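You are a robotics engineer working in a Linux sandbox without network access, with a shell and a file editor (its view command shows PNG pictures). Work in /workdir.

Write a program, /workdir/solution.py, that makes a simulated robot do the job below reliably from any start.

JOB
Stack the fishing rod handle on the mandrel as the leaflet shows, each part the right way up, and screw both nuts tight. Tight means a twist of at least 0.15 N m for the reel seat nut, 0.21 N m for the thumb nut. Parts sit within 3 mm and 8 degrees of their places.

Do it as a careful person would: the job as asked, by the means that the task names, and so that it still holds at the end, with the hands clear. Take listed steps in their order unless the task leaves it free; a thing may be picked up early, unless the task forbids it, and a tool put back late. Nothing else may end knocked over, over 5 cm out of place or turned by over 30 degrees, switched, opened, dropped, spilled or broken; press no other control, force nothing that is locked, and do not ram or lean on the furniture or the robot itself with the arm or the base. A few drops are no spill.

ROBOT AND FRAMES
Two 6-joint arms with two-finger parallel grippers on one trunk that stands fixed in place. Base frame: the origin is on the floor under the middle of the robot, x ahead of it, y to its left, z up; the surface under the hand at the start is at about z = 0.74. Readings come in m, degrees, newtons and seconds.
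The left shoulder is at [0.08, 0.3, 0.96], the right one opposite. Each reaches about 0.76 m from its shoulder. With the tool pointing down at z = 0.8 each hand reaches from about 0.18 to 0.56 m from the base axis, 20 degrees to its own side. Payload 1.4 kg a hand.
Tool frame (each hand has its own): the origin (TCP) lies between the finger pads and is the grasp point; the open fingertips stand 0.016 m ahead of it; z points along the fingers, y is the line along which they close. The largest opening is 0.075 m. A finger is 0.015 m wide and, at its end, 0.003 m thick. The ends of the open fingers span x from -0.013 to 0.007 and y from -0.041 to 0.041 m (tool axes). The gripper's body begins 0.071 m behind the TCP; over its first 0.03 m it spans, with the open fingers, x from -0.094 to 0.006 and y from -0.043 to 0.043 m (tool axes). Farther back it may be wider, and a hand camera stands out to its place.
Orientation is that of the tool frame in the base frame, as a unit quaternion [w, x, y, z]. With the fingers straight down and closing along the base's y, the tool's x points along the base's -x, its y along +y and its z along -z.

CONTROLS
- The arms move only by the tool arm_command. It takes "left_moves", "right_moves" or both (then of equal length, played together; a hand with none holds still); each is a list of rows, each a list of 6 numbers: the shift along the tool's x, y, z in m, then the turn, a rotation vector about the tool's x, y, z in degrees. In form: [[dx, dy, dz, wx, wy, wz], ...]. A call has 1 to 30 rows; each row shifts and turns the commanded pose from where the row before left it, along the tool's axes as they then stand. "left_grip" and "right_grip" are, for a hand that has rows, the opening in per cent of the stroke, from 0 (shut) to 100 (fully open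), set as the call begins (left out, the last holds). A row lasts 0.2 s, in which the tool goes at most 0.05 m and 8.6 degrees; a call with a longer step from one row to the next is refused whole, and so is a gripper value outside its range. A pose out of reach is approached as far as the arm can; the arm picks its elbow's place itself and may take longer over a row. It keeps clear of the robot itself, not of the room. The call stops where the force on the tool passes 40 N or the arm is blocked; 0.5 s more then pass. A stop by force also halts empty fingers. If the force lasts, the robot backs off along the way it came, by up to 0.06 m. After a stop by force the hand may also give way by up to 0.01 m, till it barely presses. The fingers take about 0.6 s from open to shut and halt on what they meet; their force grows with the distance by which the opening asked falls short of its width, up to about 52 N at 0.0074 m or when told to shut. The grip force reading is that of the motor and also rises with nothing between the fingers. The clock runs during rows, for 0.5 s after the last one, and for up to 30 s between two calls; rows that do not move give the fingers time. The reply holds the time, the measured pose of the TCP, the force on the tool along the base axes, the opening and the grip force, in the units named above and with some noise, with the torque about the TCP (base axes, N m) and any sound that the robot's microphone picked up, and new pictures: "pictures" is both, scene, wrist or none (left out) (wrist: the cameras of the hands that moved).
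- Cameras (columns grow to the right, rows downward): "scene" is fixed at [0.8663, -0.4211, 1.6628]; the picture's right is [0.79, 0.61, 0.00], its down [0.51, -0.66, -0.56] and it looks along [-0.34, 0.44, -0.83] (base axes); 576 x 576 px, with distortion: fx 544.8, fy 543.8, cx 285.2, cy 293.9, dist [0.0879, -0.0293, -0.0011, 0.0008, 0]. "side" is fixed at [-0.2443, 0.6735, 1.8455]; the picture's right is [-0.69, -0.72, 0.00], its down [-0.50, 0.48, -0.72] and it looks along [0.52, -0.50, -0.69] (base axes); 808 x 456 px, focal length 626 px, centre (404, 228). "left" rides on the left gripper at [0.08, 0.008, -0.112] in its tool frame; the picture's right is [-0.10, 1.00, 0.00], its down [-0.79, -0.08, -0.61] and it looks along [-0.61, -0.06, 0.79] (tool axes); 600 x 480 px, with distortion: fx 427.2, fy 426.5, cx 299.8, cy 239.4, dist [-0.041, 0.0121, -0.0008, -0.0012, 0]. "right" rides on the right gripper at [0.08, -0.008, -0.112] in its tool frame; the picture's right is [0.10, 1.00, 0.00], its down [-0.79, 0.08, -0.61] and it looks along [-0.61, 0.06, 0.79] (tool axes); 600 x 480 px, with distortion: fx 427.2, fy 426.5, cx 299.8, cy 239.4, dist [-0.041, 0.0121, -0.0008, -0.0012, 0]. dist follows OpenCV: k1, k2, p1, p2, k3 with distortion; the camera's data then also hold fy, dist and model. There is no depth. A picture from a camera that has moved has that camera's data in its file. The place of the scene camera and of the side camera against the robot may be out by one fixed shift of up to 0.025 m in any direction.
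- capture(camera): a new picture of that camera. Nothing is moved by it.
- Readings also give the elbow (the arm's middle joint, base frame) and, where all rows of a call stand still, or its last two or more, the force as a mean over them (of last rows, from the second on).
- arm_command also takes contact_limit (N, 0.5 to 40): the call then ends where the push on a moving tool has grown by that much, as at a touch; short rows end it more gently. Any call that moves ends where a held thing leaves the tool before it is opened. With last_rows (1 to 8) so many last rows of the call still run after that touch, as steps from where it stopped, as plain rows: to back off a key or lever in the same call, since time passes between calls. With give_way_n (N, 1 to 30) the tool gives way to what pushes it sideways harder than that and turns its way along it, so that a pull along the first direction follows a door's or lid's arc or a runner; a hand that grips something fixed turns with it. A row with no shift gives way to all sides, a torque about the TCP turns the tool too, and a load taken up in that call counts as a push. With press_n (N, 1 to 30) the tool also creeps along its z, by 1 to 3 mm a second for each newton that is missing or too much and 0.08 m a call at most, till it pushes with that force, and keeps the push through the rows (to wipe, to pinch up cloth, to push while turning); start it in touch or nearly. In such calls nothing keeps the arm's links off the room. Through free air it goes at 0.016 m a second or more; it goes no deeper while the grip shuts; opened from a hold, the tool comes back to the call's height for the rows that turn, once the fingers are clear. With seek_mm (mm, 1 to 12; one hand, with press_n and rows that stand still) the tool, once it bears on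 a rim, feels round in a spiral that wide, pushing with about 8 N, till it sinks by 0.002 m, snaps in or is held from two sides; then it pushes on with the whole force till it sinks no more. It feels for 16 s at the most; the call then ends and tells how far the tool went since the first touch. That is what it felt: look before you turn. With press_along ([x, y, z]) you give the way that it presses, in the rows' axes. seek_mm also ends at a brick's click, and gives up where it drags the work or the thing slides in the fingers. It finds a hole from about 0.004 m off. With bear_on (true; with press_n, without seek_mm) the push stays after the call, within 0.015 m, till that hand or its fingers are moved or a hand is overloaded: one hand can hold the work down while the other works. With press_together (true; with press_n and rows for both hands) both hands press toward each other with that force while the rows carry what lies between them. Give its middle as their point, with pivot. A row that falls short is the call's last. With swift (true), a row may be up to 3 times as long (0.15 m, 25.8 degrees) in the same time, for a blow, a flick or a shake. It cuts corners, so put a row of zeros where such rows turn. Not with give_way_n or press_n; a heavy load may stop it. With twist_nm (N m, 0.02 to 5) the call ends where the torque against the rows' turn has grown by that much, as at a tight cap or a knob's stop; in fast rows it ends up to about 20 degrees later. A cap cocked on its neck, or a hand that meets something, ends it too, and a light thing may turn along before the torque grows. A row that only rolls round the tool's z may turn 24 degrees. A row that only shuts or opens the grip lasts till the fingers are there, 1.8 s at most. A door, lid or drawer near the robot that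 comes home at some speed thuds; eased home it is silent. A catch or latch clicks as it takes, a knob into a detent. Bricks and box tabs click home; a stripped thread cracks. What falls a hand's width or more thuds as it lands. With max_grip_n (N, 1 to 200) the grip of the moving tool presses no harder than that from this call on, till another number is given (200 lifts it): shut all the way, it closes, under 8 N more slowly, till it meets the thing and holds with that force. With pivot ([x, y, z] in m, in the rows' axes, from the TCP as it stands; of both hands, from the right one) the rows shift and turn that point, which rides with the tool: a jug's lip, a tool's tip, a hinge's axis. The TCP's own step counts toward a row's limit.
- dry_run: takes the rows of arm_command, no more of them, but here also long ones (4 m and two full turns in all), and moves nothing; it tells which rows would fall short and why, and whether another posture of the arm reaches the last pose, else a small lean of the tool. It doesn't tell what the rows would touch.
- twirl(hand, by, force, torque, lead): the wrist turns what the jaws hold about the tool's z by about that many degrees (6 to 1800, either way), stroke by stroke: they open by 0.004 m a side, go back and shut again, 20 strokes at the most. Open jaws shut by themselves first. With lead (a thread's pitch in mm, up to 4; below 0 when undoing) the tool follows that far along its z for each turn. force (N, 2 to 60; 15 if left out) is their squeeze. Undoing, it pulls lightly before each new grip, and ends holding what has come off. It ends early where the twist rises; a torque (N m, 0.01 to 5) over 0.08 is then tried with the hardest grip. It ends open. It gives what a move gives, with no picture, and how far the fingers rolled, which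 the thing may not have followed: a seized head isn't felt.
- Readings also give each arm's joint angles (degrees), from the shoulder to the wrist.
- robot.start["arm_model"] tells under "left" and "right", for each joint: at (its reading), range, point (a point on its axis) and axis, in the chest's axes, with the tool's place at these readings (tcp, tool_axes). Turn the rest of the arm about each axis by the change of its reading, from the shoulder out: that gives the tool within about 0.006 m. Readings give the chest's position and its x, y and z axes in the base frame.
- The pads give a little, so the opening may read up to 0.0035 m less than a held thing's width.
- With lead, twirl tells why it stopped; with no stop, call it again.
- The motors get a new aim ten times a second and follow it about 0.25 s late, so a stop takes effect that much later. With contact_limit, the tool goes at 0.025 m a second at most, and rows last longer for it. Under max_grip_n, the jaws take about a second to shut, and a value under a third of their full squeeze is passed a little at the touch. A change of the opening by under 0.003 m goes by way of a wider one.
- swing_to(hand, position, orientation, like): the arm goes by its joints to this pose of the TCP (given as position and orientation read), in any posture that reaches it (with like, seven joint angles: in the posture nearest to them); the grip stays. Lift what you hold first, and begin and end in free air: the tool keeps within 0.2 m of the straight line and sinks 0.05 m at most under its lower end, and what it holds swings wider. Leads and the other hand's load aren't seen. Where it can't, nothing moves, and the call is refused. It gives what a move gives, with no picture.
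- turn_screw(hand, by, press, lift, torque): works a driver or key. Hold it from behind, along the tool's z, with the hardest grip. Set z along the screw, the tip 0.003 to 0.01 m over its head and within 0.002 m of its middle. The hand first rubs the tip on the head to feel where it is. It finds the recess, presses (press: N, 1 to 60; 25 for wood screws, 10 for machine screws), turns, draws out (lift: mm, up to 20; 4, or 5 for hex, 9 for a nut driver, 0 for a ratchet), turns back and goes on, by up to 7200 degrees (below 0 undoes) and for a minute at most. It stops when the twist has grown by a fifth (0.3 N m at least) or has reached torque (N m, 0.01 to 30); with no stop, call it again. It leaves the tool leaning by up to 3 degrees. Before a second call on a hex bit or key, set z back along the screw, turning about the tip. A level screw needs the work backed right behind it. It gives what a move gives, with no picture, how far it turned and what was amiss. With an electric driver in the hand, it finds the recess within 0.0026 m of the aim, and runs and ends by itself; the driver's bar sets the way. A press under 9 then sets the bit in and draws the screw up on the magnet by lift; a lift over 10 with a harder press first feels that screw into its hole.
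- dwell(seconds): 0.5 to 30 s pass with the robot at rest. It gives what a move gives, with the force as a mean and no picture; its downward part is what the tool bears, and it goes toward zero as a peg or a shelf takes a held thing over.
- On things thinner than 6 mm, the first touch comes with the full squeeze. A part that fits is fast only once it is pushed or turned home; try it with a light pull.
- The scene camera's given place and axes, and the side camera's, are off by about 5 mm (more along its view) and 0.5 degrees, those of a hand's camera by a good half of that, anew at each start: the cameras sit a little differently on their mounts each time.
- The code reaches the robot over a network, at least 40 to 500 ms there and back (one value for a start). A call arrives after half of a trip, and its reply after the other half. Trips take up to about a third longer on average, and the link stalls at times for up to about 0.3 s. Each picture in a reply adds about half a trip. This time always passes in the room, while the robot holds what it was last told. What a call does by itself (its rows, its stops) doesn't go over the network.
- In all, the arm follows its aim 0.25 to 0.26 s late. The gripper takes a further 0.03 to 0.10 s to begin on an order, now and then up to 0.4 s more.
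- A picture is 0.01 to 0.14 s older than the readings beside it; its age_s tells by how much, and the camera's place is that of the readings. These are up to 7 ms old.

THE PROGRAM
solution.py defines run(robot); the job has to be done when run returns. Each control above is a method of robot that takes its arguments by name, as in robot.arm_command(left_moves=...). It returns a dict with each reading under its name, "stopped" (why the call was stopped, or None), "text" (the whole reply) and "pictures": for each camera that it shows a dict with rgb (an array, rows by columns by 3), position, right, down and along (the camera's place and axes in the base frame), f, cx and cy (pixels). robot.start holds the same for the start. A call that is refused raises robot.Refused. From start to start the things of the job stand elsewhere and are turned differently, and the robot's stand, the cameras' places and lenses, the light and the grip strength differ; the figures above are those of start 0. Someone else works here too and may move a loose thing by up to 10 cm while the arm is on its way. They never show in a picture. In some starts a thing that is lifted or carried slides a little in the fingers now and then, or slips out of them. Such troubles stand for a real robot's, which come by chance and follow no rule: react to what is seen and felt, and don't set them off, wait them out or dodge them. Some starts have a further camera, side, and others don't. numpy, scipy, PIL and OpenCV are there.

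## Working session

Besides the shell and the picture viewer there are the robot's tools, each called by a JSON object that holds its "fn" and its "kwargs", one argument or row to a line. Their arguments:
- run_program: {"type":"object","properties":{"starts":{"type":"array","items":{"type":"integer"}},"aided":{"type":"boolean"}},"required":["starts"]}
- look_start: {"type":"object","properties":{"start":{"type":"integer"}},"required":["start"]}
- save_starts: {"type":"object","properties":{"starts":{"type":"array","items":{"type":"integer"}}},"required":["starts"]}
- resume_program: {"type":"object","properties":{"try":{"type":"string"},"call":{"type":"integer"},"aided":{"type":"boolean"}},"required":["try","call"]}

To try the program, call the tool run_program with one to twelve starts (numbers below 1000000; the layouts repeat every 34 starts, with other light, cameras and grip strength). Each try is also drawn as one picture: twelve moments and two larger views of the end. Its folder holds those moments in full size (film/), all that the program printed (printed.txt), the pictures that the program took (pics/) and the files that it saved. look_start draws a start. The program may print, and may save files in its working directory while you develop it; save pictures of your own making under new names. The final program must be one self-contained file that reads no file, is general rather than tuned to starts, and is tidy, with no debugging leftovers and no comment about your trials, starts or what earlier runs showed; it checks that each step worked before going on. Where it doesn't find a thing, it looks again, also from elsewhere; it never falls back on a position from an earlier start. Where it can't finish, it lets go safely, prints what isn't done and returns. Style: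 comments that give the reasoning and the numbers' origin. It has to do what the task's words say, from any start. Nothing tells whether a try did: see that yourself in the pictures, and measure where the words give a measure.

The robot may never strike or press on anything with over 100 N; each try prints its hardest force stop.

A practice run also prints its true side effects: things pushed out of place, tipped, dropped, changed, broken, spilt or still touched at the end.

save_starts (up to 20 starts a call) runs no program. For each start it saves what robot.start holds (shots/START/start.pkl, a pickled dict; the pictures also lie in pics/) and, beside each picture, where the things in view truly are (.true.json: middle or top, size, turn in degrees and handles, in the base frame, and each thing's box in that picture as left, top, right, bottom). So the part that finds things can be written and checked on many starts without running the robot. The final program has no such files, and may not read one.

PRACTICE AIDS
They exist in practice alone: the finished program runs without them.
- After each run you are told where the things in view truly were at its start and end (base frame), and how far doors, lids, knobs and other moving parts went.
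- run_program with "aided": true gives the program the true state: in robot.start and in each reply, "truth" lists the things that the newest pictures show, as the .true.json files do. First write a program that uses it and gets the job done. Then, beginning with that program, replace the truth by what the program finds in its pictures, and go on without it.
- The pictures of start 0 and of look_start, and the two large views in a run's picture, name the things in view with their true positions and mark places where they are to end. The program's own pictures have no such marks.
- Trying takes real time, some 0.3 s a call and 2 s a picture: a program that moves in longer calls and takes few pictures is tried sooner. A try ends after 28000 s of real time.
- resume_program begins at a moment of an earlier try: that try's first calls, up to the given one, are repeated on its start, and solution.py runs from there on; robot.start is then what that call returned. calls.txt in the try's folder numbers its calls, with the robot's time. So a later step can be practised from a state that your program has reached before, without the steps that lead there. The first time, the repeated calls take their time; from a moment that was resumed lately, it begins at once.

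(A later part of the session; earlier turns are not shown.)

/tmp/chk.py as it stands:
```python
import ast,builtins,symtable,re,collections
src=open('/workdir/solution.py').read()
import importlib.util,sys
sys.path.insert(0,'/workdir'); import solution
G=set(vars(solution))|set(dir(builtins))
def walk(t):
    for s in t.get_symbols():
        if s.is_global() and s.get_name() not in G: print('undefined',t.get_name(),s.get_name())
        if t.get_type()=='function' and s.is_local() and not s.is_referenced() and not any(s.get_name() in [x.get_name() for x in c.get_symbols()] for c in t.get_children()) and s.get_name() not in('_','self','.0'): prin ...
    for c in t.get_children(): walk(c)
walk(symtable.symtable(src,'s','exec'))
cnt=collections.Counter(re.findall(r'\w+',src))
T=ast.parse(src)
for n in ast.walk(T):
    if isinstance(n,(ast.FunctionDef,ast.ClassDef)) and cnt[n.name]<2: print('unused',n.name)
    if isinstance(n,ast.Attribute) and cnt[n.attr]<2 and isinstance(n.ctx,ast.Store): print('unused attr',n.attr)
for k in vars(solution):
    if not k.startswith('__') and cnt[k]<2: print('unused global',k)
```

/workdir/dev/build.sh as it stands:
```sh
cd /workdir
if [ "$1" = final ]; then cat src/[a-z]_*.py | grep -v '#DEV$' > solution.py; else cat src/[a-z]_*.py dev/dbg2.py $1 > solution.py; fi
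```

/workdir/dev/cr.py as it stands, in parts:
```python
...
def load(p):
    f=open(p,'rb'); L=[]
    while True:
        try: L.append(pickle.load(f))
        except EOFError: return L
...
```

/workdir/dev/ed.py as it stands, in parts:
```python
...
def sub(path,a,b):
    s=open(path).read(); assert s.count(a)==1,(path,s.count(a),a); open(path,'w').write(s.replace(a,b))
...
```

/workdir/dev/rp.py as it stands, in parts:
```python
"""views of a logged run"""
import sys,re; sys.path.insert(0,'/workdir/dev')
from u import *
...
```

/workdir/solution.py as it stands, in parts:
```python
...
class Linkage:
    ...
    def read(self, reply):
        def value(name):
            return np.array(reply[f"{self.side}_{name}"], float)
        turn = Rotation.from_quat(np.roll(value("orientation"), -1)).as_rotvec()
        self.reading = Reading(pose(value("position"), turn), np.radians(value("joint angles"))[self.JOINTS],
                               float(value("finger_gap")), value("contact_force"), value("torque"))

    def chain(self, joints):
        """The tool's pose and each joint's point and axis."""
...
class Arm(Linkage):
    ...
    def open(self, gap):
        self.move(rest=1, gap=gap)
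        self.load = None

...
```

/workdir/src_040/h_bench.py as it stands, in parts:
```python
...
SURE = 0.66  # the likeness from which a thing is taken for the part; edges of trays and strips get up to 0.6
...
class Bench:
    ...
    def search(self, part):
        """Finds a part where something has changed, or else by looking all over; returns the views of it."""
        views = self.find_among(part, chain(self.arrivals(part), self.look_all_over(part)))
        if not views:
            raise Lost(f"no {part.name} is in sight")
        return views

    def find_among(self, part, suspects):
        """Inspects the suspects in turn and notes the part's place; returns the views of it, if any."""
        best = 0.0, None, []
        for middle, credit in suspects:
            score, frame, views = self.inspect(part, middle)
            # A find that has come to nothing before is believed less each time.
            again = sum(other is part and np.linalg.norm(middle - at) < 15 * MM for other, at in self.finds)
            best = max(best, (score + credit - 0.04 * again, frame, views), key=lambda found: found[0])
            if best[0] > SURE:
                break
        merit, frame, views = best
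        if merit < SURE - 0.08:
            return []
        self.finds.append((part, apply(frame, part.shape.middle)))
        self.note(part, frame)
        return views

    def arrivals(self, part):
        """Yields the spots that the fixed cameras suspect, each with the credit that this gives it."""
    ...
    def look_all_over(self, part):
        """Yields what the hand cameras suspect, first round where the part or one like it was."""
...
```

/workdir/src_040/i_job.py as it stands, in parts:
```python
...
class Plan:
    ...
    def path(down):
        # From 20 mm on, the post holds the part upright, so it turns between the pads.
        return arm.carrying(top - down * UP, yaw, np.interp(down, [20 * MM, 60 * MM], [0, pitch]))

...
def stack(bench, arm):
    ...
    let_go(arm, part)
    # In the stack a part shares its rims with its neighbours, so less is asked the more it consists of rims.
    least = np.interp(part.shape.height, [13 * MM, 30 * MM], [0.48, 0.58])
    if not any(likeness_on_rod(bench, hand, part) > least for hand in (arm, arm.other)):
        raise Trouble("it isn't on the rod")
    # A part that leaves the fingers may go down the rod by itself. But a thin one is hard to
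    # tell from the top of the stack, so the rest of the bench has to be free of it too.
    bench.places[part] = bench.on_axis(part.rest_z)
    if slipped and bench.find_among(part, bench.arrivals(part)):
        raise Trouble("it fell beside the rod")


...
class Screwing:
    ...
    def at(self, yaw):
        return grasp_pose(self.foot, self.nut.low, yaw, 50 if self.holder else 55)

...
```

```bash
cd /workdir; for s in 60 69 31; do echo == $s; grep -h "^PRINT\|^inspect\|^arrivals" -B0 runs/041_start$s/out.txt | cut -c1-170; grep -h "^home" runs/041_start$s/out.txt | grep -o " 0\.[0-9]* \[" | tr -d '[\n'; echo; done; sh dev/build.sh final; python3 /tmp/chk.py | grep -v "unused local"; rm -rf __pycache__; grep -c DEV solution.py; sed -n '/^def fit_part/,$p' solution.py
```

```text
== 60
PRINT butt cap: it left the fingers
--
arrivals [436. 208.]0.97
--
inspect 3 0.7 [446.2 212.2 757.6] [ 0. -0. 10.] 748.5 [([0.447, 0.214, 0.758], -91.0, 0)]
--
PRINT green burl ring: it left the fingers
--
arrivals [500. 184.]0.84 [568. 358.]0.07
--
inspect 3 0.72 [502.7 182.7 746.8] [-0.  0. 10.] 740.4 [([0.503, 0.185, 0.746], -126.0, 0)]
--
PRINT sliding hood: it left the fingers
--
arrivals [ 554. -310.]0.55 [552. 302.]0.29 [508.  26.]0.26 [510.  68.]0.14 [568. 358.]0.12
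--
inspect 3 0.43 [ 550.1 -308.1  742.3] [  0.2 -10.   -0.1] 729.1 [([0.501, 0.061, 0.939], -51.0, 0)]
--
inspect 3 0.49 [509.2 298.  768.2] [ 7.6 -6.3  1.3] 754.3 [([0.501, 0.061, 0.939], -51.0, 0)]
--
inspect 2 0.45 [478.9  25.7 757.9] [5.2 0.1 8.5] 745.4 [([0.501, 0.061, 0.939], -51.0, 0)]
--
PRINT winding check: it left the fingers
--
arrivals [ 532. -288.]0.47 [ 496. -152.]0.28 [508.  24.]0.26 [550. 302.]0.16 [510.  70.]0.12
--
inspect 3 0.36 [ 531.8 -281.8  753.7] [ 6.   8.  -0.5] 744.5 [([0.5, 0.06, 1.001], -68.0, 0)]
--
inspect 3 0.45 [ 485.7 -151.8  753.9] [-0.1  9.8  1.8] 743.8 [([0.5, 0.06, 1.001], -68.0, 0)]
--
PRINT All parts are stacked and both nuts are tight.
 0.77  0.74  0.86  0.81  0.82  0.85  0.76  0.89  0.84  0.74  0.65  0.72  0.87  0.76  0.6  0.8 
== 69
inspect 3 0.8 [651.6 326.3 757.4] [ 0.  0. 10.] 751.0 [([0.65, 0.327, 0.755], -82.0, 0)]
--
PRINT butt cap: it left the fingers
--
arrivals [570. 262.]0.21
--
inspect 3 0.11 [546.2 238.2 757.4] [7.7 1.5 6.2] 742.9 [([0.5, 0.06, 0.773], -86.0, 0)]
--
PRINT winding check: it left the fingers
--
arrivals [ 524. -264.]0.43 [ 488. -128.]0.28 [514.  24.]0.18 [514.  74.]0.16 [594. 310.]0.14
--
inspect 3 0.42 [ 524.8 -259.2  752.7] [5.4 8.4 0.1] 743.2 [([0.5, 0.06, 1.001], -88.0, 0)]
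--
inspect 3 0.44 [ 472.6 -130.1  754.1] [-9.9  0.1 -1.3] 745.3 [([0.5, 0.06, 1.001], -88.0, 0)]
--
PRINT thumb nut: it stands elsewhere than planned
--
PRINT All parts are stacked and both nuts are tight.
 0.81  0.8  0.85  0.86  0.86  0.84  0.76  0.9  0.84  0.77  0.76  0.76  0.87  0.76  0.62  0.84 
== 31
PRINT red burl ring: it left the fingers
--
arrivals [464. 232.]0.60 [486. 320.]0.31 [516. 366.]0.09 [430. 344.]0.08 [496.  66.]0.07
--
inspect 3 0.81 [467.3 241.1 755.5] [ 0.  0. 10.] 749.2 [([0.466, 0.242, 0.755], -124.0, 0)]
--
PRINT winding check: it left the fingers
--
arrivals [ 448. -288.]0.43 [512.  22.]0.34 [ 456. -150.]0.24 [ 482. -234.]0.20 [510.  72.]0.17
--
inspect 3 0.43 [ 450.4 -282.4  752.7] [-7.2  6.9  0.2] 743.1 [([0.5, 0.06, 1.001], -71.0, 0)]
--
inspect 3 0.43 [ 443.1 -148.6  757.4] [-2.9 -9.6  0.2] 747.9 [([0.5, 0.06, 1.001], -71.0, 0)]
--
inspect 3 0.48 [ 490.8 -234.6  750. ] [-8.4  2.8 -4.7] 742.0 [([0.5, 0.06, 1.001], -71.0, 0)]
--
PRINT All parts are stacked and both nuts are tight.
 0.79  0.74  0.74  0.82  0.84  0.85  0.71  0.9  0.83  0.69  0.8  0.7  0.85  0.7  0.61  0.78 
0
def fit_part(bench, part):
    """Gets one part from the bench onto the handle, starting over if a step fails."""
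    tried = []
    for attempt in range(12):
        try:
            for arm in bench.arms:
                if arm.load:
                    set_down(bench, arm, arm.origin)
            if part not in bench.places:
                bench.search(part)
            # Nothing can lie this near to the axis without being on the rod; pulling at it would bend that.
            if np.linalg.norm(bench.places[part] - bench.on_axis(part.rest_z)) < part.shape.radius:
                return
            try:
                # At first the fingers may not touch anything else; if raking is no help, they may graze it.
                plan = plan_pick(bench, part, tried, min(6.5 + 1.5 * attempt, COLLIDING))
            except Trouble:
                rake(bench, part)
                continue
            tried.append(plan)
            pick(bench, part, plan)
            if plan.direct(bench):
                return stack(bench, plan.arm)
            set_down(bench, plan.arm, handy_place(bench, plan))
            bench.forget(part)  # it may tip or roll as the fingers let go
        except Lost:
            raise
        except Trouble as trouble:
            print(f"{part.name}: {trouble}")
    raise Trouble("all attempts failed")


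def screw_tight(bench, nut):
    screwing = Screwing(bench, nut)
    for _ in range(3):
        try:
            return screwing.run()
        except Trouble as trouble:
            print(f"{nut.name}: {trouble}")
    raise Trouble("three attempts failed")


def run(robot):
    bench = Bench(robot)
    to_do = list(PARTS)
    try:
        bench.survey()
        while to_do:
            part = to_do[0]
            fit_part(bench, part)
            bench.places[part] = bench.on_axis(part.home_z)
            if part.thread:
                screw_tight(bench, part)
            to_do.pop(0)
        print("All parts are stacked and both nuts are tight.")
    except (Trouble, robot.Refused) as trouble:
        print(f"Stopped: {trouble}. Not done: {', '.join(part.name for part in to_do)}.")
    for arm in bench.arms:
        try:
            if arm.load:
                set_down(bench, arm, arm.origin)
            bench.park(arm)
        except (Trouble, robot.Refused) as trouble:
            print(f"The {arm.side} hand isn't parked: {trouble}.")
```

```bash
cd /workdir && python3 - <<'EOF'
import sys; sys.path.insert(0,'/workdir/dev')
from ed import *
sub('src/h_bench.py','''chain(self.arrivals(part), self.look_all_over(part)))
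''','''chain(self.arrivals(part), self.look_all_over(part)), SURE - 0.08)
''')
sub('src/h_bench.py','''    def find_among(self, part, suspects):
        """Inspects the suspects in turn and notes the part's place; returns the views of it, if any."""
''','''    def find_among(self, part, suspects, least):
        """Inspects the suspects in turn; if the best has the least merit asked, notes it and returns its views."""
''')
sub('src/h_bench.py','if merit < SURE - 0.08:','if merit < least:')
sub('src/i_job.py','bench.find_among(part, bench.arrivals(part)):','bench.find_among(part, bench.arrivals(part), SURE - 0.02):')
sub('src/i_job.py','''            # Nothing can lie this near to the axis without being on the rod; pulling at it would bend that.
''','''            # A part this near to the axis has dropped onto the rod, and mustn't be pulled at.
''')
EOF
grep -n find_among src/*.py; cp -r src src_042; sh dev/build.sh final; python3 /tmp/chk.py | grep -v "unused local"; awk 'length>120' solution.py; rm -rf __pycache__; md5sum solution.py
```

```text
src/h_bench.py:261:        views = self.find_among(part, chain(self.arrivals(part), self.look_all_over(part)), SURE - 0.08)
src/h_bench.py:266:    def find_among(self, part, suspects, least):
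src/i_job.py:399:    if slipped and bench.find_among(part, bench.arrivals(part), SURE - 0.02):
4c22c2865a9d2fa147094834c9b627ac  solution.py
```

{"fn": "run_program", "kwargs": {
  "starts": [70,71,72,76,77,79,80,81,82,83]
}}

```text
start 70: the program ran to its end; ended at 1218 s after 747 calls; force stops 0; side effects: none; picture: runs/042_start70/film.png
truly, at the start (base frame, m): butt cap middle [0.558, 0.209, 0.758], turned -75.0 degrees; dark burl ring middle [0.611, 0.358, 0.755], turned -75.0 degrees; cork ring middle [0.541, 0.271, 0.762], turned -75.0 degrees; green burl ring middle [0.645, 0.232, 0.755], turned -75.0 degrees; cork ring middle [0.524, 0.334, 0.762], turned -75.0 degrees; red burl ring middle [0.628, 0.295, 0.755], turned -75.0 degrees; trim ring middle [0.418, -0.204, 0.753], turned -81.0 degrees; reel seat middle [0.517, -0.254, 0.793], turned -81.0 degrees; wooden insert middle [0.383, 0.166, 0.759], turned -117.0 degrees; sliding hood middle [0.429, -0.268, 0.755], turned -81.0 degrees; cushion ring middle [0.464, -0.131, 0.759], turned -81.0 degrees; tapered foregrip middle [0.585, 0.283, 0.764], turned -75.0 degrees; winding check middle [0.463, -0.197, 0.753], turned -81.0 degrees; clamp washer middle [0.408, -0.14, 0.758], turned -81.0 degrees; reel seat nut middle [0.51, -0.189, 0.754], turned -81.0 degrees; thumb nut middle [0.345, 0.035, 0.747], turned -122.0 degrees
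truly, at the end (base frame, m): butt cap middle [0.5, 0.06, 0.773], turned -85.0 degrees; cork ring middle [0.5, 0.06, 0.807], turned -101.0 degrees; green burl ring middle [0.501, 0.06, 0.826], turned -101.0 degrees; cork ring middle [0.5, 0.06, 0.845], turned -104.0 degrees; red burl ring middle [0.501, 0.06, 0.864], turned -97.0 degrees; trim ring middle [0.501, 0.06, 0.875], turned -57.0 degrees; reel seat middle [0.5, 0.06, 0.923], turned -56.0 degrees; wooden insert middle [0.5, 0.059, 0.914], turned -128.0 degrees; sliding hood middle [0.5, 0.059, 0.939], turned -56.0 degrees; cushion ring middle [0.5, 0.059, 0.948], turned -63.0 degrees; tapered foregrip middle [0.5, 0.06, 0.982], turned -101.0 degrees; winding check middle [0.5, 0.06, 1.001], turned -49.0 degrees; clamp washer middle [0.5, 0.06, 1.007], turned -48.0 degrees; reel seat nut middle [0.5, 0.06, 0.955], turned -87.0 degrees; thumb nut middle [0.5, 0.06, 1.014], turned 157.0 degrees; fittings board middle [0.463, -0.197, 0.752], turned -81.0 degrees
winding check: the fingers didn't close on it
winding check: it left the fingers
All parts are stacked and both nuts are tight.

start 71: the program ran to its end; ended at 1191 s after 774 calls; force stops 0; side effects: none; picture: runs/042_start71/film.png
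truly, at the start (base frame, m): butt cap middle [0.401, 0.268, 0.758], turned -100.0 degrees; dark burl ring middle [0.512, 0.381, 0.755], turned -100.0 degrees; cork ring middle [0.412, 0.332, 0.762], turned -100.0 degrees; green burl ring middle [0.49, 0.253, 0.755], turned -100.0 degrees; cork ring middle [0.423, 0.396, 0.762], turned -100.0 degrees; red burl ring middle [0.501, 0.317, 0.755], turned -100.0 degrees; trim ring middle [0.464, -0.18, 0.753], turned -89.0 degrees; reel seat middle [0.556, -0.242, 0.793], turned -89.0 degrees; wooden insert middle [0.399, 0.123, 0.759], turned -61.0 degrees; sliding hood middle [0.466, -0.245, 0.755], turned -89.0 degrees; cushion ring middle [0.519, -0.113, 0.759], turned -89.0 degrees; tapered foregrip middle [0.457, 0.324, 0.764], turned -100.0 degrees; winding check middle [0.509, -0.179, 0.753], turned -89.0 degrees; clamp washer middle [0.462, -0.115, 0.758], turned -89.0 degrees; reel seat nut middle [0.557, -0.177, 0.754], turned -89.0 degrees; thumb nut middle [0.366, 0.047, 0.747], turned -112.0 degrees
truly, at the end (base frame, m): butt cap middle [0.5, 0.06, 0.773], turned -156.0 degrees; dark burl ring middle [0.501, 0.06, 0.788], turned -137.0 degrees; cork ring middle [0.5, 0.06, 0.845], turned -139.0 degrees; green burl ring middle [0.501, 0.06, 0.826], turned -127.0 degrees; cork ring middle [0.5, 0.06, 0.807], turned -141.0 degrees; red burl ring middle [0.5, 0.06, 0.864], turned 144.0 degrees; trim ring middle [0.5, 0.06, 0.875], turned -72.0 degrees; reel seat middle [0.5, 0.06, 0.923], turned -68.0 degrees; wooden insert middle [0.501, 0.061, 0.914], turned -74.0 degrees; sliding hood middle [0.5, 0.06, 0.939], turned -73.0 degrees; cushion ring middle [0.5, 0.06, 0.948], turned -72.0 degrees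; tapered foregrip middle [0.5, 0.06, 0.982], turned -135.0 degrees; winding check middle [0.5, 0.059, 1.001], turned -67.0 degrees; clamp washer middle [0.5, 0.06, 1.007], turned -50.0 degrees; reel seat nut middle [0.5, 0.06, 0.955], turned -96.0 degrees; thumb nut middle [0.5, 0.06, 1.014], turned 151.0 degrees
butt cap: the fingers didn't close on it
All parts are stacked and both nuts are tight.

start 72: the program ran to its end; ended at 1255 s after 833 calls; force stops 0; side effects: none; picture: runs/042_start72/film.png
truly, at the start (base frame, m): butt cap middle [0.371, 0.242, 0.758], turned -66.0 degrees; dark burl ring middle [0.4, 0.397, 0.755], turned -66.0 degrees; cork ring middle [0.345, 0.301, 0.762], turned -66.0 degrees; green burl ring middle [0.453, 0.278, 0.755], turned -66.0 degrees; cork ring middle [0.318, 0.36, 0.762], turned -66.0 degrees; red burl ring middle [0.427, 0.337, 0.755], turned -66.0 degrees; trim ring middle [0.425, -0.203, 0.753], turned -94.0 degrees; reel seat middle [0.51, -0.274, 0.793], turned -94.0 degrees; wooden insert middle [0.39, 0.042, 0.759], turned -81.0 degrees; sliding hood middle [0.42, -0.268, 0.755], turned -94.0 degrees; cushion ring middle [0.486, -0.142, 0.759], turned -94.0 degrees; tapered foregrip middle [0.386, 0.319, 0.764], turned -66.0 degrees; winding check middle [0.47, -0.206, 0.753], turned -94.0 degrees; clamp washer middle [0.429, -0.138, 0.758], turned -94.0 degrees; reel seat nut middle [0.518, -0.209, 0.754], turned -94.0 degrees; thumb nut middle [0.403, -0.003, 0.747], turned -91.0 degrees
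truly, at the end (base frame, m): butt cap middle [0.5, 0.06, 0.773], turned 35.0 degrees; dark burl ring middle [0.5, 0.06, 0.788], turned -101.0 degrees; cork ring middle [0.5, 0.06, 0.807], turned -137.0 degrees; green burl ring middle [0.5, 0.06, 0.826], turned -99.0 degrees; cork ring middle [0.5, 0.06, 0.845], turned -149.0 degrees; red burl ring middle [0.5, 0.06, 0.864], turned -27.0 degrees; trim ring middle [0.5, 0.06, 0.875], turned -68.0 degrees; reel seat middle [0.5, 0.06, 0.923], turned -68.0 degrees; wooden insert middle [0.5, 0.06, 0.914], turned -69.0 degrees; sliding hood middle [0.5, 0.06, 0.939], turned -17.0 degrees; cushion ring middle [0.5, 0.06, 0.948], turned -61.0 degrees; tapered foregrip middle [0.5, 0.06, 0.982], turned -100.0 degrees; winding check middle [0.5, 0.06, 1.001], turned -67.0 degrees; clamp washer middle [0.5, 0.06, 1.006], turned -48.0 degrees; reel seat nut middle [0.5, 0.06, 0.955], turned -89.0 degrees; thumb nut middle [0.5, 0.06, 1.014], turned -173.0 degrees
butt cap: it isn't where it was
sliding hood: it left the fingers
thumb nut: it left the fingers
All parts are stacked and both nuts are tight.

start 76: the program ran to its end; ended at 1322 s after 823 calls; force stops 0; side effects: none; picture: runs/042_start76/film.png
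truly, at the start (base frame, m): butt cap middle [0.474, 0.261, 0.758], turned -108.0 degrees; dark burl ring middle [0.6, 0.356, 0.755], turned -108.0 degrees; cork ring middle [0.494, 0.322, 0.762], turned -108.0 degrees; green burl ring middle [0.559, 0.233, 0.755], turned -108.0 degrees; cork ring middle [0.514, 0.384, 0.762], turned -108.0 degrees; red burl ring middle [0.58, 0.294, 0.755], turned -108.0 degrees; trim ring middle [0.475, -0.191, 0.753], turned -121.0 degrees; reel seat middle [0.518, -0.294, 0.793], turned -121.0 degrees; wooden insert middle [0.405, 0.189, 0.759], turned -72.0 degrees; sliding hood middle [0.441, -0.247, 0.755], turned -121.0 degrees; cushion ring middle [0.557, -0.165, 0.759], turned -121.0 degrees; tapered foregrip middle [0.537, 0.308, 0.764], turned -108.0 degrees; winding check middle [0.513, -0.215, 0.753], turned -121.0 degrees; clamp washer middle [0.509, -0.136, 0.758], turned -121.0 degrees; reel seat nut middle [0.555, -0.239, 0.754], turned -121.0 degrees; thumb nut middle [0.343, 0.064, 0.747], turned -76.0 degrees
truly, at the end (base frame, m): butt cap middle [0.5, 0.06, 0.773], turned -133.0 degrees; dark burl ring middle [0.5, 0.06, 0.788], turned -137.0 degrees; cork ring middle [0.5, 0.06, 0.807], turned -139.0 degrees; green burl ring middle [0.5, 0.06, 0.826], turned -132.0 degrees; cork ring middle [0.5, 0.06, 0.845], turned -124.0 degrees; red burl ring middle [0.5, 0.06, 0.864], turned -139.0 degrees; trim ring middle [0.501, 0.06, 0.875], turned -133.0 degrees; reel seat middle [0.5, 0.06, 0.923], turned -83.0 degrees; wooden insert middle [0.5, 0.06, 0.914], turned -84.0 degrees; sliding hood middle [0.5, 0.061, 0.939], turned -95.0 degrees; cushion ring middle [0.5, 0.061, 0.948], turned -56.0 degrees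; tapered foregrip middle [0.5, 0.06, 0.982], turned -138.0 degrees; winding check middle [0.5, 0.06, 1.001], turned -108.0 degrees; clamp washer middle [0.5, 0.06, 1.007], turned -55.0 degrees; reel seat nut middle [0.5, 0.06, 0.955], turned -108.0 degrees; thumb nut middle [0.5, 0.06, 1.014], turned -179.0 degrees
cork ring: it left the fingers
trim ring: it left the fingers
trim ring: it isn't on the rod
winding check: it isn't where it was
winding check: it left the fingers
All parts are stacked and both nuts are tight.

start 77: the program ran to its end; ended at 1277 s after 793 calls; force stops 0; side effects: none; picture: runs/042_start77/film.png
truly, at the start (base frame, m): butt cap middle [0.518, 0.284, 0.758], turned -113.0 degrees; dark burl ring middle [0.651, 0.369, 0.755], turned -113.0 degrees; cork ring middle [0.543, 0.344, 0.762], turned -113.0 degrees; green burl ring middle [0.601, 0.249, 0.755], turned -113.0 degrees; cork ring middle [0.568, 0.404, 0.762], turned -113.0 degrees; red burl ring middle [0.626, 0.309, 0.755], turned -113.0 degrees; trim ring middle [0.396, -0.206, 0.753], turned -74.0 degrees; reel seat middle [0.501, -0.243, 0.793], turned -74.0 degrees; wooden insert middle [0.495, 0.177, 0.759], turned -94.0 degrees; sliding hood middle [0.414, -0.268, 0.755], turned -74.0 degrees; cushion ring middle [0.433, -0.127, 0.759], turned -74.0 degrees; tapered foregrip middle [0.585, 0.326, 0.764], turned -113.0 degrees; winding check middle [0.439, -0.193, 0.753], turned -74.0 degrees; clamp washer middle [0.378, -0.143, 0.758], turned -74.0 degrees; reel seat nut middle [0.485, -0.18, 0.754], turned -74.0 degrees; thumb nut middle [0.371, 0.056, 0.747], turned -78.0 degrees
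truly, at the end (base frame, m): butt cap middle [0.5, 0.06, 0.773], turned -137.0 degrees; dark burl ring middle [0.5, 0.06, 0.788], turned -145.0 degrees; cork ring middle [0.5, 0.06, 0.845], turned -145.0 degrees; green burl ring middle [0.5, 0.06, 0.826], turned -138.0 degrees; cork ring middle [0.5, 0.06, 0.807], turned -136.0 degrees; red burl ring middle [0.5, 0.06, 0.864], turned 150.0 degrees; trim ring middle [0.5, 0.06, 0.875], turned -52.0 degrees; reel seat middle [0.5, 0.06, 0.923], turned -35.0 degrees; wooden insert middle [0.501, 0.06, 0.914], turned -101.0 degrees; sliding hood middle [0.501, 0.06, 0.939], turned -38.0 degrees; cushion ring middle [0.501, 0.06, 0.948], turned -49.0 degrees; tapered foregrip middle [0.5, 0.06, 0.982], turned -138.0 degrees; winding check middle [0.5, 0.06, 1.001], turned -70.0 degrees; clamp washer middle [0.5, 0.06, 1.007], turned -49.0 degrees; reel seat nut middle [0.5, 0.06, 0.955], turned -64.0 degrees; thumb nut middle [0.5, 0.06, 1.014], turned -178.0 degrees
tapered foregrip: it left the fingers
tapered foregrip: it isn't on the rod
winding check: it left the fingers
All parts are stacked and both nuts are tight.

start 79: the program ran to its end; ended at 1089 s after 747 calls; force stops 0; side effects: none; picture: runs/042_start79/film.png
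truly, at the start (base frame, m): butt cap middle [0.454, 0.244, 0.758], turned -83.0 degrees; dark burl ring middle [0.527, 0.384, 0.755], turned -83.0 degrees; cork ring middle [0.446, 0.308, 0.762], turned -83.0 degrees; green burl ring middle [0.544, 0.255, 0.755], turned -83.0 degrees; cork ring middle [0.438, 0.373, 0.762], turned -83.0 degrees; red burl ring middle [0.535, 0.32, 0.755], turned -83.0 degrees; trim ring middle [0.41, -0.181, 0.753], turned -87.0 degrees; reel seat middle [0.502, -0.242, 0.793], turned -87.0 degrees; wooden insert middle [0.474, 0.153, 0.759], turned -87.0 degrees; sliding hood middle [0.413, -0.246, 0.755], turned -87.0 degrees; cushion ring middle [0.464, -0.114, 0.759], turned -87.0 degrees; tapered foregrip middle [0.491, 0.314, 0.764], turned -83.0 degrees; winding check middle [0.455, -0.179, 0.753], turned -87.0 degrees; clamp washer middle [0.407, -0.116, 0.758], turned -87.0 degrees; reel seat nut middle [0.503, -0.177, 0.754], turned -87.0 degrees; thumb nut middle [0.405, -0.038, 0.747], turned -95.0 degrees
truly, at the end (base frame, m): butt cap middle [0.5, 0.06, 0.773], turned -103.0 degrees; dark burl ring middle [0.5, 0.06, 0.788], turned -103.0 degrees; cork ring middle [0.5, 0.06, 0.845], turned -104.0 degrees; green burl ring middle [0.5, 0.06, 0.826], turned -102.0 degrees; cork ring middle [0.5, 0.06, 0.807], turned -124.0 degrees; red burl ring middle [0.5, 0.06, 0.864], turned -105.0 degrees; trim ring middle [0.5, 0.06, 0.875], turned -72.0 degrees; reel seat middle [0.5, 0.06, 0.923], turned -68.0 degrees; wooden insert middle [0.5, 0.059, 0.914], turned -112.0 degrees; sliding hood middle [0.5, 0.06, 0.939], turned -77.0 degrees; cushion ring middle [0.5, 0.06, 0.948], turned -70.0 degrees; tapered foregrip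 middle [0.5, 0.06, 0.982], turned -104.0 degrees; winding check middle [0.5, 0.06, 1.001], turned -70.0 degrees; clamp washer middle [0.5, 0.06, 1.007], turned -52.0 degrees; reel seat nut middle [0.5, 0.06, 0.955], turned -92.0 degrees; thumb nut middle [0.5, 0.06, 1.014], turned 166.0 degrees
All parts are stacked and both nuts are tight.

start 80: the program ran to its end; ended at 1405 s after 812 calls; force stops 0; side effects: none; picture: runs/042_start80/film.png
truly, at the start (base frame, m): butt cap middle [0.535, 0.25, 0.758], turned -88.0 degrees; dark burl ring middle [0.62, 0.383, 0.755], turned -88.0 degrees; cork ring middle [0.533, 0.315, 0.762], turned -88.0 degrees; green burl ring middle [0.625, 0.253, 0.755], turned -88.0 degrees; cork ring middle [0.53, 0.38, 0.762], turned -88.0 degrees; red burl ring middle [0.623, 0.318, 0.755], turned -88.0 degrees; trim ring middle [0.403, -0.196, 0.753], turned -80.0 degrees; reel seat middle [0.503, -0.244, 0.793], turned -80.0 degrees; wooden insert middle [0.523, 0.179, 0.759], turned -97.0 degrees; sliding hood middle [0.414, -0.26, 0.755], turned -80.0 degrees; cushion ring middle [0.448, -0.122, 0.759], turned -80.0 degrees; tapered foregrip middle [0.578, 0.316, 0.764], turned -88.0 degrees; winding check middle [0.447, -0.188, 0.753], turned -80.0 degrees; clamp washer middle [0.392, -0.132, 0.758], turned -80.0 degrees; reel seat nut middle [0.495, -0.18, 0.754], turned -80.0 degrees; thumb nut middle [0.35, 0.089, 0.747], turned -93.0 degrees
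truly, at the end (base frame, m): butt cap middle [0.5, 0.06, 0.773], turned -107.0 degrees; dark burl ring middle [0.5, 0.06, 0.788], turned -138.0 degrees; cork ring middle [0.5, 0.06, 0.807], turned -121.0 degrees; green burl ring middle [0.5, 0.06, 0.826], turned -133.0 degrees; cork ring middle [0.5, 0.06, 0.845], turned -131.0 degrees; red burl ring middle [0.5, 0.06, 0.864], turned -102.0 degrees; trim ring middle [0.501, 0.06, 0.875], turned -48.0 degrees; reel seat middle [0.5, 0.06, 0.923], turned -65.0 degrees; wooden insert middle [0.5, 0.06, 0.914], turned -134.0 degrees; sliding hood middle [0.5, 0.06, 0.939], turned -71.0 degrees; cushion ring middle [0.5, 0.06, 0.948], turned -73.0 degrees; tapered foregrip middle [0.5, 0.06, 0.982], turned -119.0 degrees; winding check middle [0.5, 0.06, 1.001], turned -67.0 degrees; clamp washer middle [0.5, 0.06, 1.007], turned -50.0 degrees; reel seat nut middle [0.5, 0.06, 0.955], turned -95.0 degrees; thumb nut middle [0.5, 0.06, 1.014], turned -176.0 degrees
All parts are stacked and both nuts are tight.

start 81: the program ran to its end; ended at 1588 s after 856 calls; force stops 0; side effects: none; picture: runs/042_start81/film.png
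truly, at the start (base frame, m): butt cap middle [0.57, 0.223, 0.758], turned -89.0 degrees; dark burl ring middle [0.659, 0.354, 0.755], turned -89.0 degrees; cork ring middle [0.569, 0.288, 0.762], turned -89.0 degrees; green burl ring middle [0.66, 0.224, 0.755], turned -89.0 degrees; cork ring middle [0.569, 0.353, 0.762], turned -89.0 degrees; red burl ring middle [0.659, 0.289, 0.755], turned -89.0 degrees; trim ring middle [0.4, -0.217, 0.753], turned -87.0 degrees; reel seat middle [0.493, -0.277, 0.793], turned -87.0 degrees; wooden insert middle [0.572, 0.144, 0.759], turned -118.0 degrees; sliding hood middle [0.403, -0.282, 0.755], turned -87.0 degrees; cushion ring middle [0.454, -0.149, 0.759], turned -87.0 degrees; tapered foregrip middle [0.614, 0.288, 0.764], turned -89.0 degrees; winding check middle [0.445, -0.215, 0.753], turned -87.0 degrees; clamp washer middle [0.397, -0.152, 0.758], turned -87.0 degrees; reel seat nut middle [0.493, -0.212, 0.754], turned -87.0 degrees; thumb nut middle [0.462, -0.074, 0.747], turned -97.0 degrees
truly, at the end (base frame, m): butt cap middle [0.5, 0.06, 0.773], turned -100.0 degrees; dark burl ring middle [0.5, 0.06, 0.788], turned -100.0 degrees; cork ring middle [0.5, 0.06, 0.807], turned -118.0 degrees; green burl ring middle [0.5, 0.06, 0.826], turned -107.0 degrees; cork ring middle [0.5, 0.06, 0.845], turned -127.0 degrees; red burl ring middle [0.5, 0.06, 0.864], turned -141.0 degrees; trim ring middle [0.5, 0.06, 0.875], turned -73.0 degrees; reel seat middle [0.5, 0.06, 0.923], turned -68.0 degrees; wooden insert middle [0.5, 0.06, 0.914], turned -158.0 degrees; sliding hood middle [0.5, 0.06, 0.939], turned -74.0 degrees; cushion ring middle [0.501, 0.06, 0.948], turned -75.0 degrees; tapered foregrip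 middle [0.5, 0.06, 0.982], turned -104.0 degrees; winding check middle [0.5, 0.06, 1.001], turned -81.0 degrees; clamp washer middle [0.5, 0.06, 1.006], turned -48.0 degrees; reel seat nut middle [0.5, 0.06, 0.955], turned -100.0 degrees; thumb nut middle [0.5, 0.06, 1.014], turned 174.0 degrees
green burl ring: it left the fingers
green burl ring: it isn't on the rod
winding check: it left the fingers
All parts are stacked and both nuts are tight.

start 82: the program ran to its end; ended at 1187 s after 819 calls; force stops 0; side effects: none; picture: runs/042_start82/film.png
truly, at the start (base frame, m): butt cap middle [0.418, 0.253, 0.758], turned -75.0 degrees; dark burl ring middle [0.471, 0.402, 0.755], turned -75.0 degrees; cork ring middle [0.401, 0.316, 0.762], turned -75.0 degrees; green burl ring middle [0.505, 0.276, 0.755], turned -75.0 degrees; cork ring middle [0.384, 0.379, 0.762], turned -75.0 degrees; red burl ring middle [0.488, 0.339, 0.755], turned -75.0 degrees; trim ring middle [0.327, -0.201, 0.753], turned -81.0 degrees; reel seat middle [0.426, -0.251, 0.793], turned -81.0 degrees; wooden insert middle [0.542, 0.171, 0.759], turned -115.0 degrees; sliding hood middle [0.337, -0.265, 0.755], turned -81.0 degrees; cushion ring middle [0.374, -0.128, 0.759], turned -81.0 degrees; tapered foregrip middle [0.444, 0.327, 0.764], turned -75.0 degrees; winding check middle [0.372, -0.194, 0.753], turned -81.0 degrees; clamp washer middle [0.317, -0.136, 0.758], turned -81.0 degrees; reel seat nut middle [0.419, -0.186, 0.754], turned -81.0 degrees; thumb nut middle [0.396, -0.034, 0.747], turned -64.0 degrees
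truly, at the end (base frame, m): butt cap middle [0.5, 0.06, 0.773], turned -97.0 degrees; dark burl ring middle [0.5, 0.06, 0.788], turned -103.0 degrees; cork ring middle [0.5, 0.06, 0.807], turned -55.0 degrees; green burl ring middle [0.5, 0.06, 0.826], turned -101.0 degrees; cork ring middle [0.5, 0.06, 0.845], turned -117.0 degrees; red burl ring middle [0.5, 0.06, 0.864], turned -28.0 degrees; trim ring middle [0.501, 0.06, 0.875], turned -94.0 degrees; reel seat middle [0.501, 0.06, 0.923], turned -68.0 degrees; wooden insert middle [0.501, 0.061, 0.914], turned -142.0 degrees; sliding hood middle [0.501, 0.061, 0.939], turned -10.0 degrees; cushion ring middle [0.501, 0.06, 0.948], turned -134.0 degrees; tapered foregrip middle [0.5, 0.06, 0.982], turned -105.0 degrees; winding check middle [0.5, 0.06, 1.001], turned -104.0 degrees; clamp washer middle [0.5, 0.06, 1.007], turned -104.0 degrees; reel seat nut middle [0.501, 0.06, 0.955], turned -109.0 degrees; thumb nut middle [0.5, 0.06, 1.014], turned -165.0 degrees
cork ring: it left the fingers
sliding hood: it stands elsewhere than planned
winding check: it stands elsewhere than planned
All parts are stacked and both nuts are tight.

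start 83: the program ran to its end; ended at 1288 s after 802 calls; force stops 0; side effects: none; picture: runs/042_start83/film.png
truly, at the start (base frame, m): butt cap middle [0.456, 0.199, 0.758], turned -114.0 degrees; dark burl ring middle [0.591, 0.281, 0.755], turned -114.0 degrees; cork ring middle [0.482, 0.258, 0.762], turned -114.0 degrees; green burl ring middle [0.538, 0.162, 0.755], turned -114.0 degrees; cork ring middle [0.509, 0.318, 0.762], turned -114.0 degrees; red burl ring middle [0.564, 0.221, 0.755], turned -114.0 degrees; trim ring middle [0.423, -0.289, 0.753], turned -89.0 degrees; reel seat middle [0.513, -0.353, 0.793], turned -89.0 degrees; wooden insert middle [0.482, 0.074, 0.759], turned -91.0 degrees; sliding hood middle [0.423, -0.354, 0.755], turned -89.0 degrees; cushion ring middle [0.479, -0.223, 0.759], turned -89.0 degrees; tapered foregrip middle [0.523, 0.24, 0.764], turned -114.0 degrees; winding check middle [0.468, -0.288, 0.753], turned -89.0 degrees; clamp washer middle [0.422, -0.224, 0.758], turned -89.0 degrees; reel seat nut middle [0.516, -0.288, 0.754], turned -89.0 degrees; thumb nut middle [0.37, -0.019, 0.747], turned -119.0 degrees
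truly, at the end (base frame, m): butt cap middle [0.5, -0.04, 0.773], turned -142.0 degrees; dark burl ring middle [0.5, -0.04, 0.788], turned -148.0 degrees; cork ring middle [0.5, -0.04, 0.807], turned -146.0 degrees; green burl ring middle [0.5, -0.04, 0.826], turned -142.0 degrees; cork ring middle [0.5, -0.04, 0.845], turned -148.0 degrees; red burl ring middle [0.5, -0.04, 0.864], turned 140.0 degrees; trim ring middle [0.501, -0.04, 0.875], turned -60.0 degrees; reel seat middle [0.5, -0.04, 0.923], turned -47.0 degrees; wooden insert middle [0.5, -0.04, 0.914], turned -106.0 degrees; sliding hood middle [0.5, -0.04, 0.939], turned -56.0 degrees; cushion ring middle [0.5, -0.04, 0.948], turned -71.0 degrees; tapered foregrip middle [0.5, -0.04, 0.982], turned -145.0 degrees; winding check middle [0.5, -0.04, 1.001], turned -35.0 degrees; clamp washer middle [0.5, -0.04, 1.007], turned -59.0 degrees; reel seat nut middle [0.5, -0.04, 0.955], turned -74.0 degrees; thumb nut middle [0.5, -0.04, 1.014], turned 123.0 degrees
winding check: it left the fingers
winding check: it left the fingers
All parts are stacked and both nuts are tight.
```

```bash
cd /workdir && ls runs/042_start70/film | tail -4; cat > /tmp/m.py <<'EOF'
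import cv2,json,os,numpy as np
rows=[[],[],[]]
for s in (70,71,72,76,77,79,80,81,82,83):
    d=f'runs/042_start{s}/pics/'; y=-.04 if s==83 else .06
    P=sorted(f[:-5] for f in os.listdir(d) if f.endswith('json') and ('left' in f or 'right' in f) and 'true' not in f)
    C={f:json.load(open(d+f+'.json')) for f in P}
    def px(f,z):
        c=C[f]; v=np.array([.5,y,z])-c['position']; q=np.array([v@c['right'],v@c['down'],v@c['along']]); return q[:2]/q[2]*c['f']+[c['cx'],c['cy']]
    def cut(f,z0,z1,H):
        a,b=px(f,z1),px(f,z0); u=(b-a)/H; w=np.array([u[1],-u[0]]); A=np.c_[w,u,a-75*w]
        im=cv2.warpAffine(cv2.imread(d+f+'.png'),A,(150,H),flags=cv2.INTER_CUBIC|cv2.WARP_INVERSE_MAP); im=((im/255)**.7*255).astype(np.uint8)
        cv2.putText(im,f'{s} {f[:5]}',(2,12),0,.4,(0,255,255)); return im
    def dist(f): return np.hypot(*(np.array(C[f]['position'][:2])-[.5,y]))
    rows[0].append(cut(P[-1],.985,1.03,170))
    W=[f for f in P if .21<dist(f)<.29 and abs(C[f]['position'][2]-.985)<.025]
    rows[1].append(cut(W[-1],.87,1.02,420))
    rows[2].append(cut(W[-1],.755,.875,230))
cv2.imwrite('/tmp/a.png',np.vstack([np.hstack(r) for r in rows]))
EOF
python3 /tmp/m.py; md5sum solution.py runs/042_start70/solution.py
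```

```text
08_828s.png
09_932s.png
10_1090s.png
11_1218s.png
4c22c2865a9d2fa147094834c9b627ac  solution.py
4c22c2865a9d2fa147094834c9b627ac  runs/042_start70/solution.py
```

View /tmp/a.png

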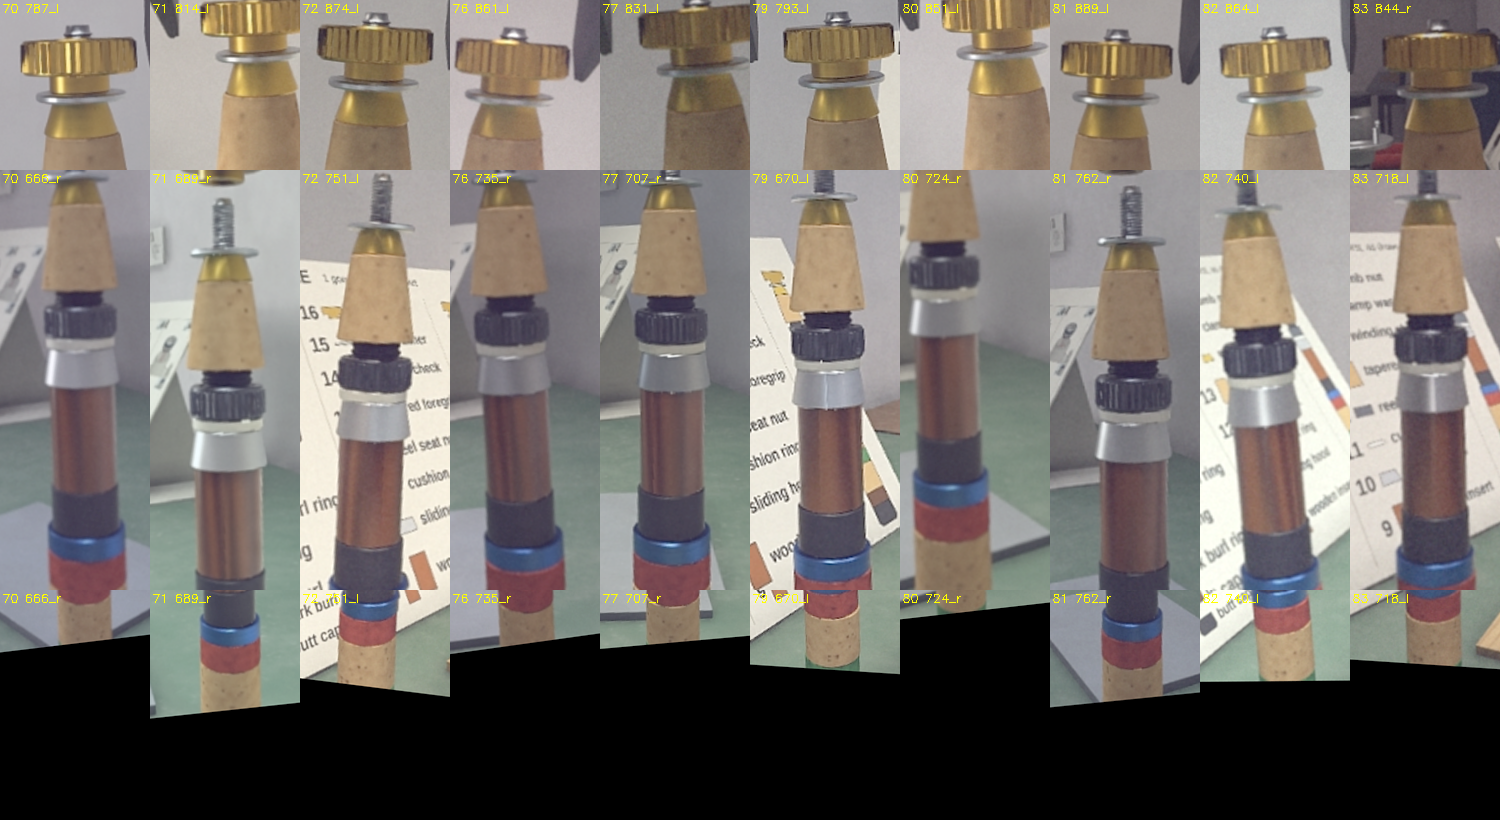

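```bash
cd /workdir && python3 - <<'EOF'
s=open('/tmp/m.py').read()
a=s.index("    rows[0].append"); 
s=s[:a]+'''    W=[f for f in P if int(f[:3])>90 and .13<dist(f)<.21 and C[f]['position'][2]<.85 and 0<px(f,.76)[1]<480 and 200<px(f,.76)[0]<400 and abs(C[f]['along'][2])<.25]
    rows[0].append(cut(W[-1],.75,.83,260))
cv2.imwrite('/tmp/a.png',np.hstack(rows[0]))
'''
exec(s)
EOF
grep -c "" solution.py; grep -n "open(\|import " solution.py | grep -v "\.open(\|def open"; grep -n -i "debug\|trial\|practice\|aided\|truth" solution.py
```

```text
2031
17:from copy import copy
18:from dataclasses import dataclass
19:from functools import lru_cache
20:from itertools import chain, product
22:import cv2
23:import numpy as np
24:from scipy.cluster.hierarchy import fclusterdata
25:from scipy.optimize import linear_sum_assignment
26:from scipy.spatial import ConvexHull
27:from scipy.spatial.transform import Rotation
```

View /tmp/a.png

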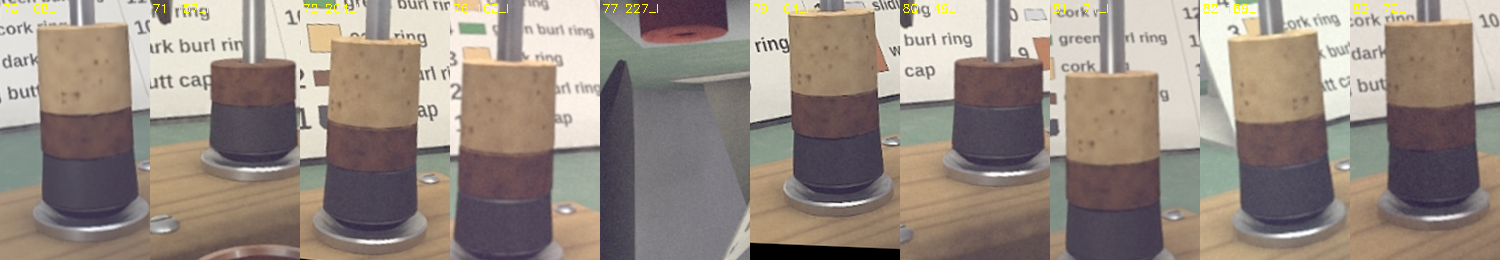

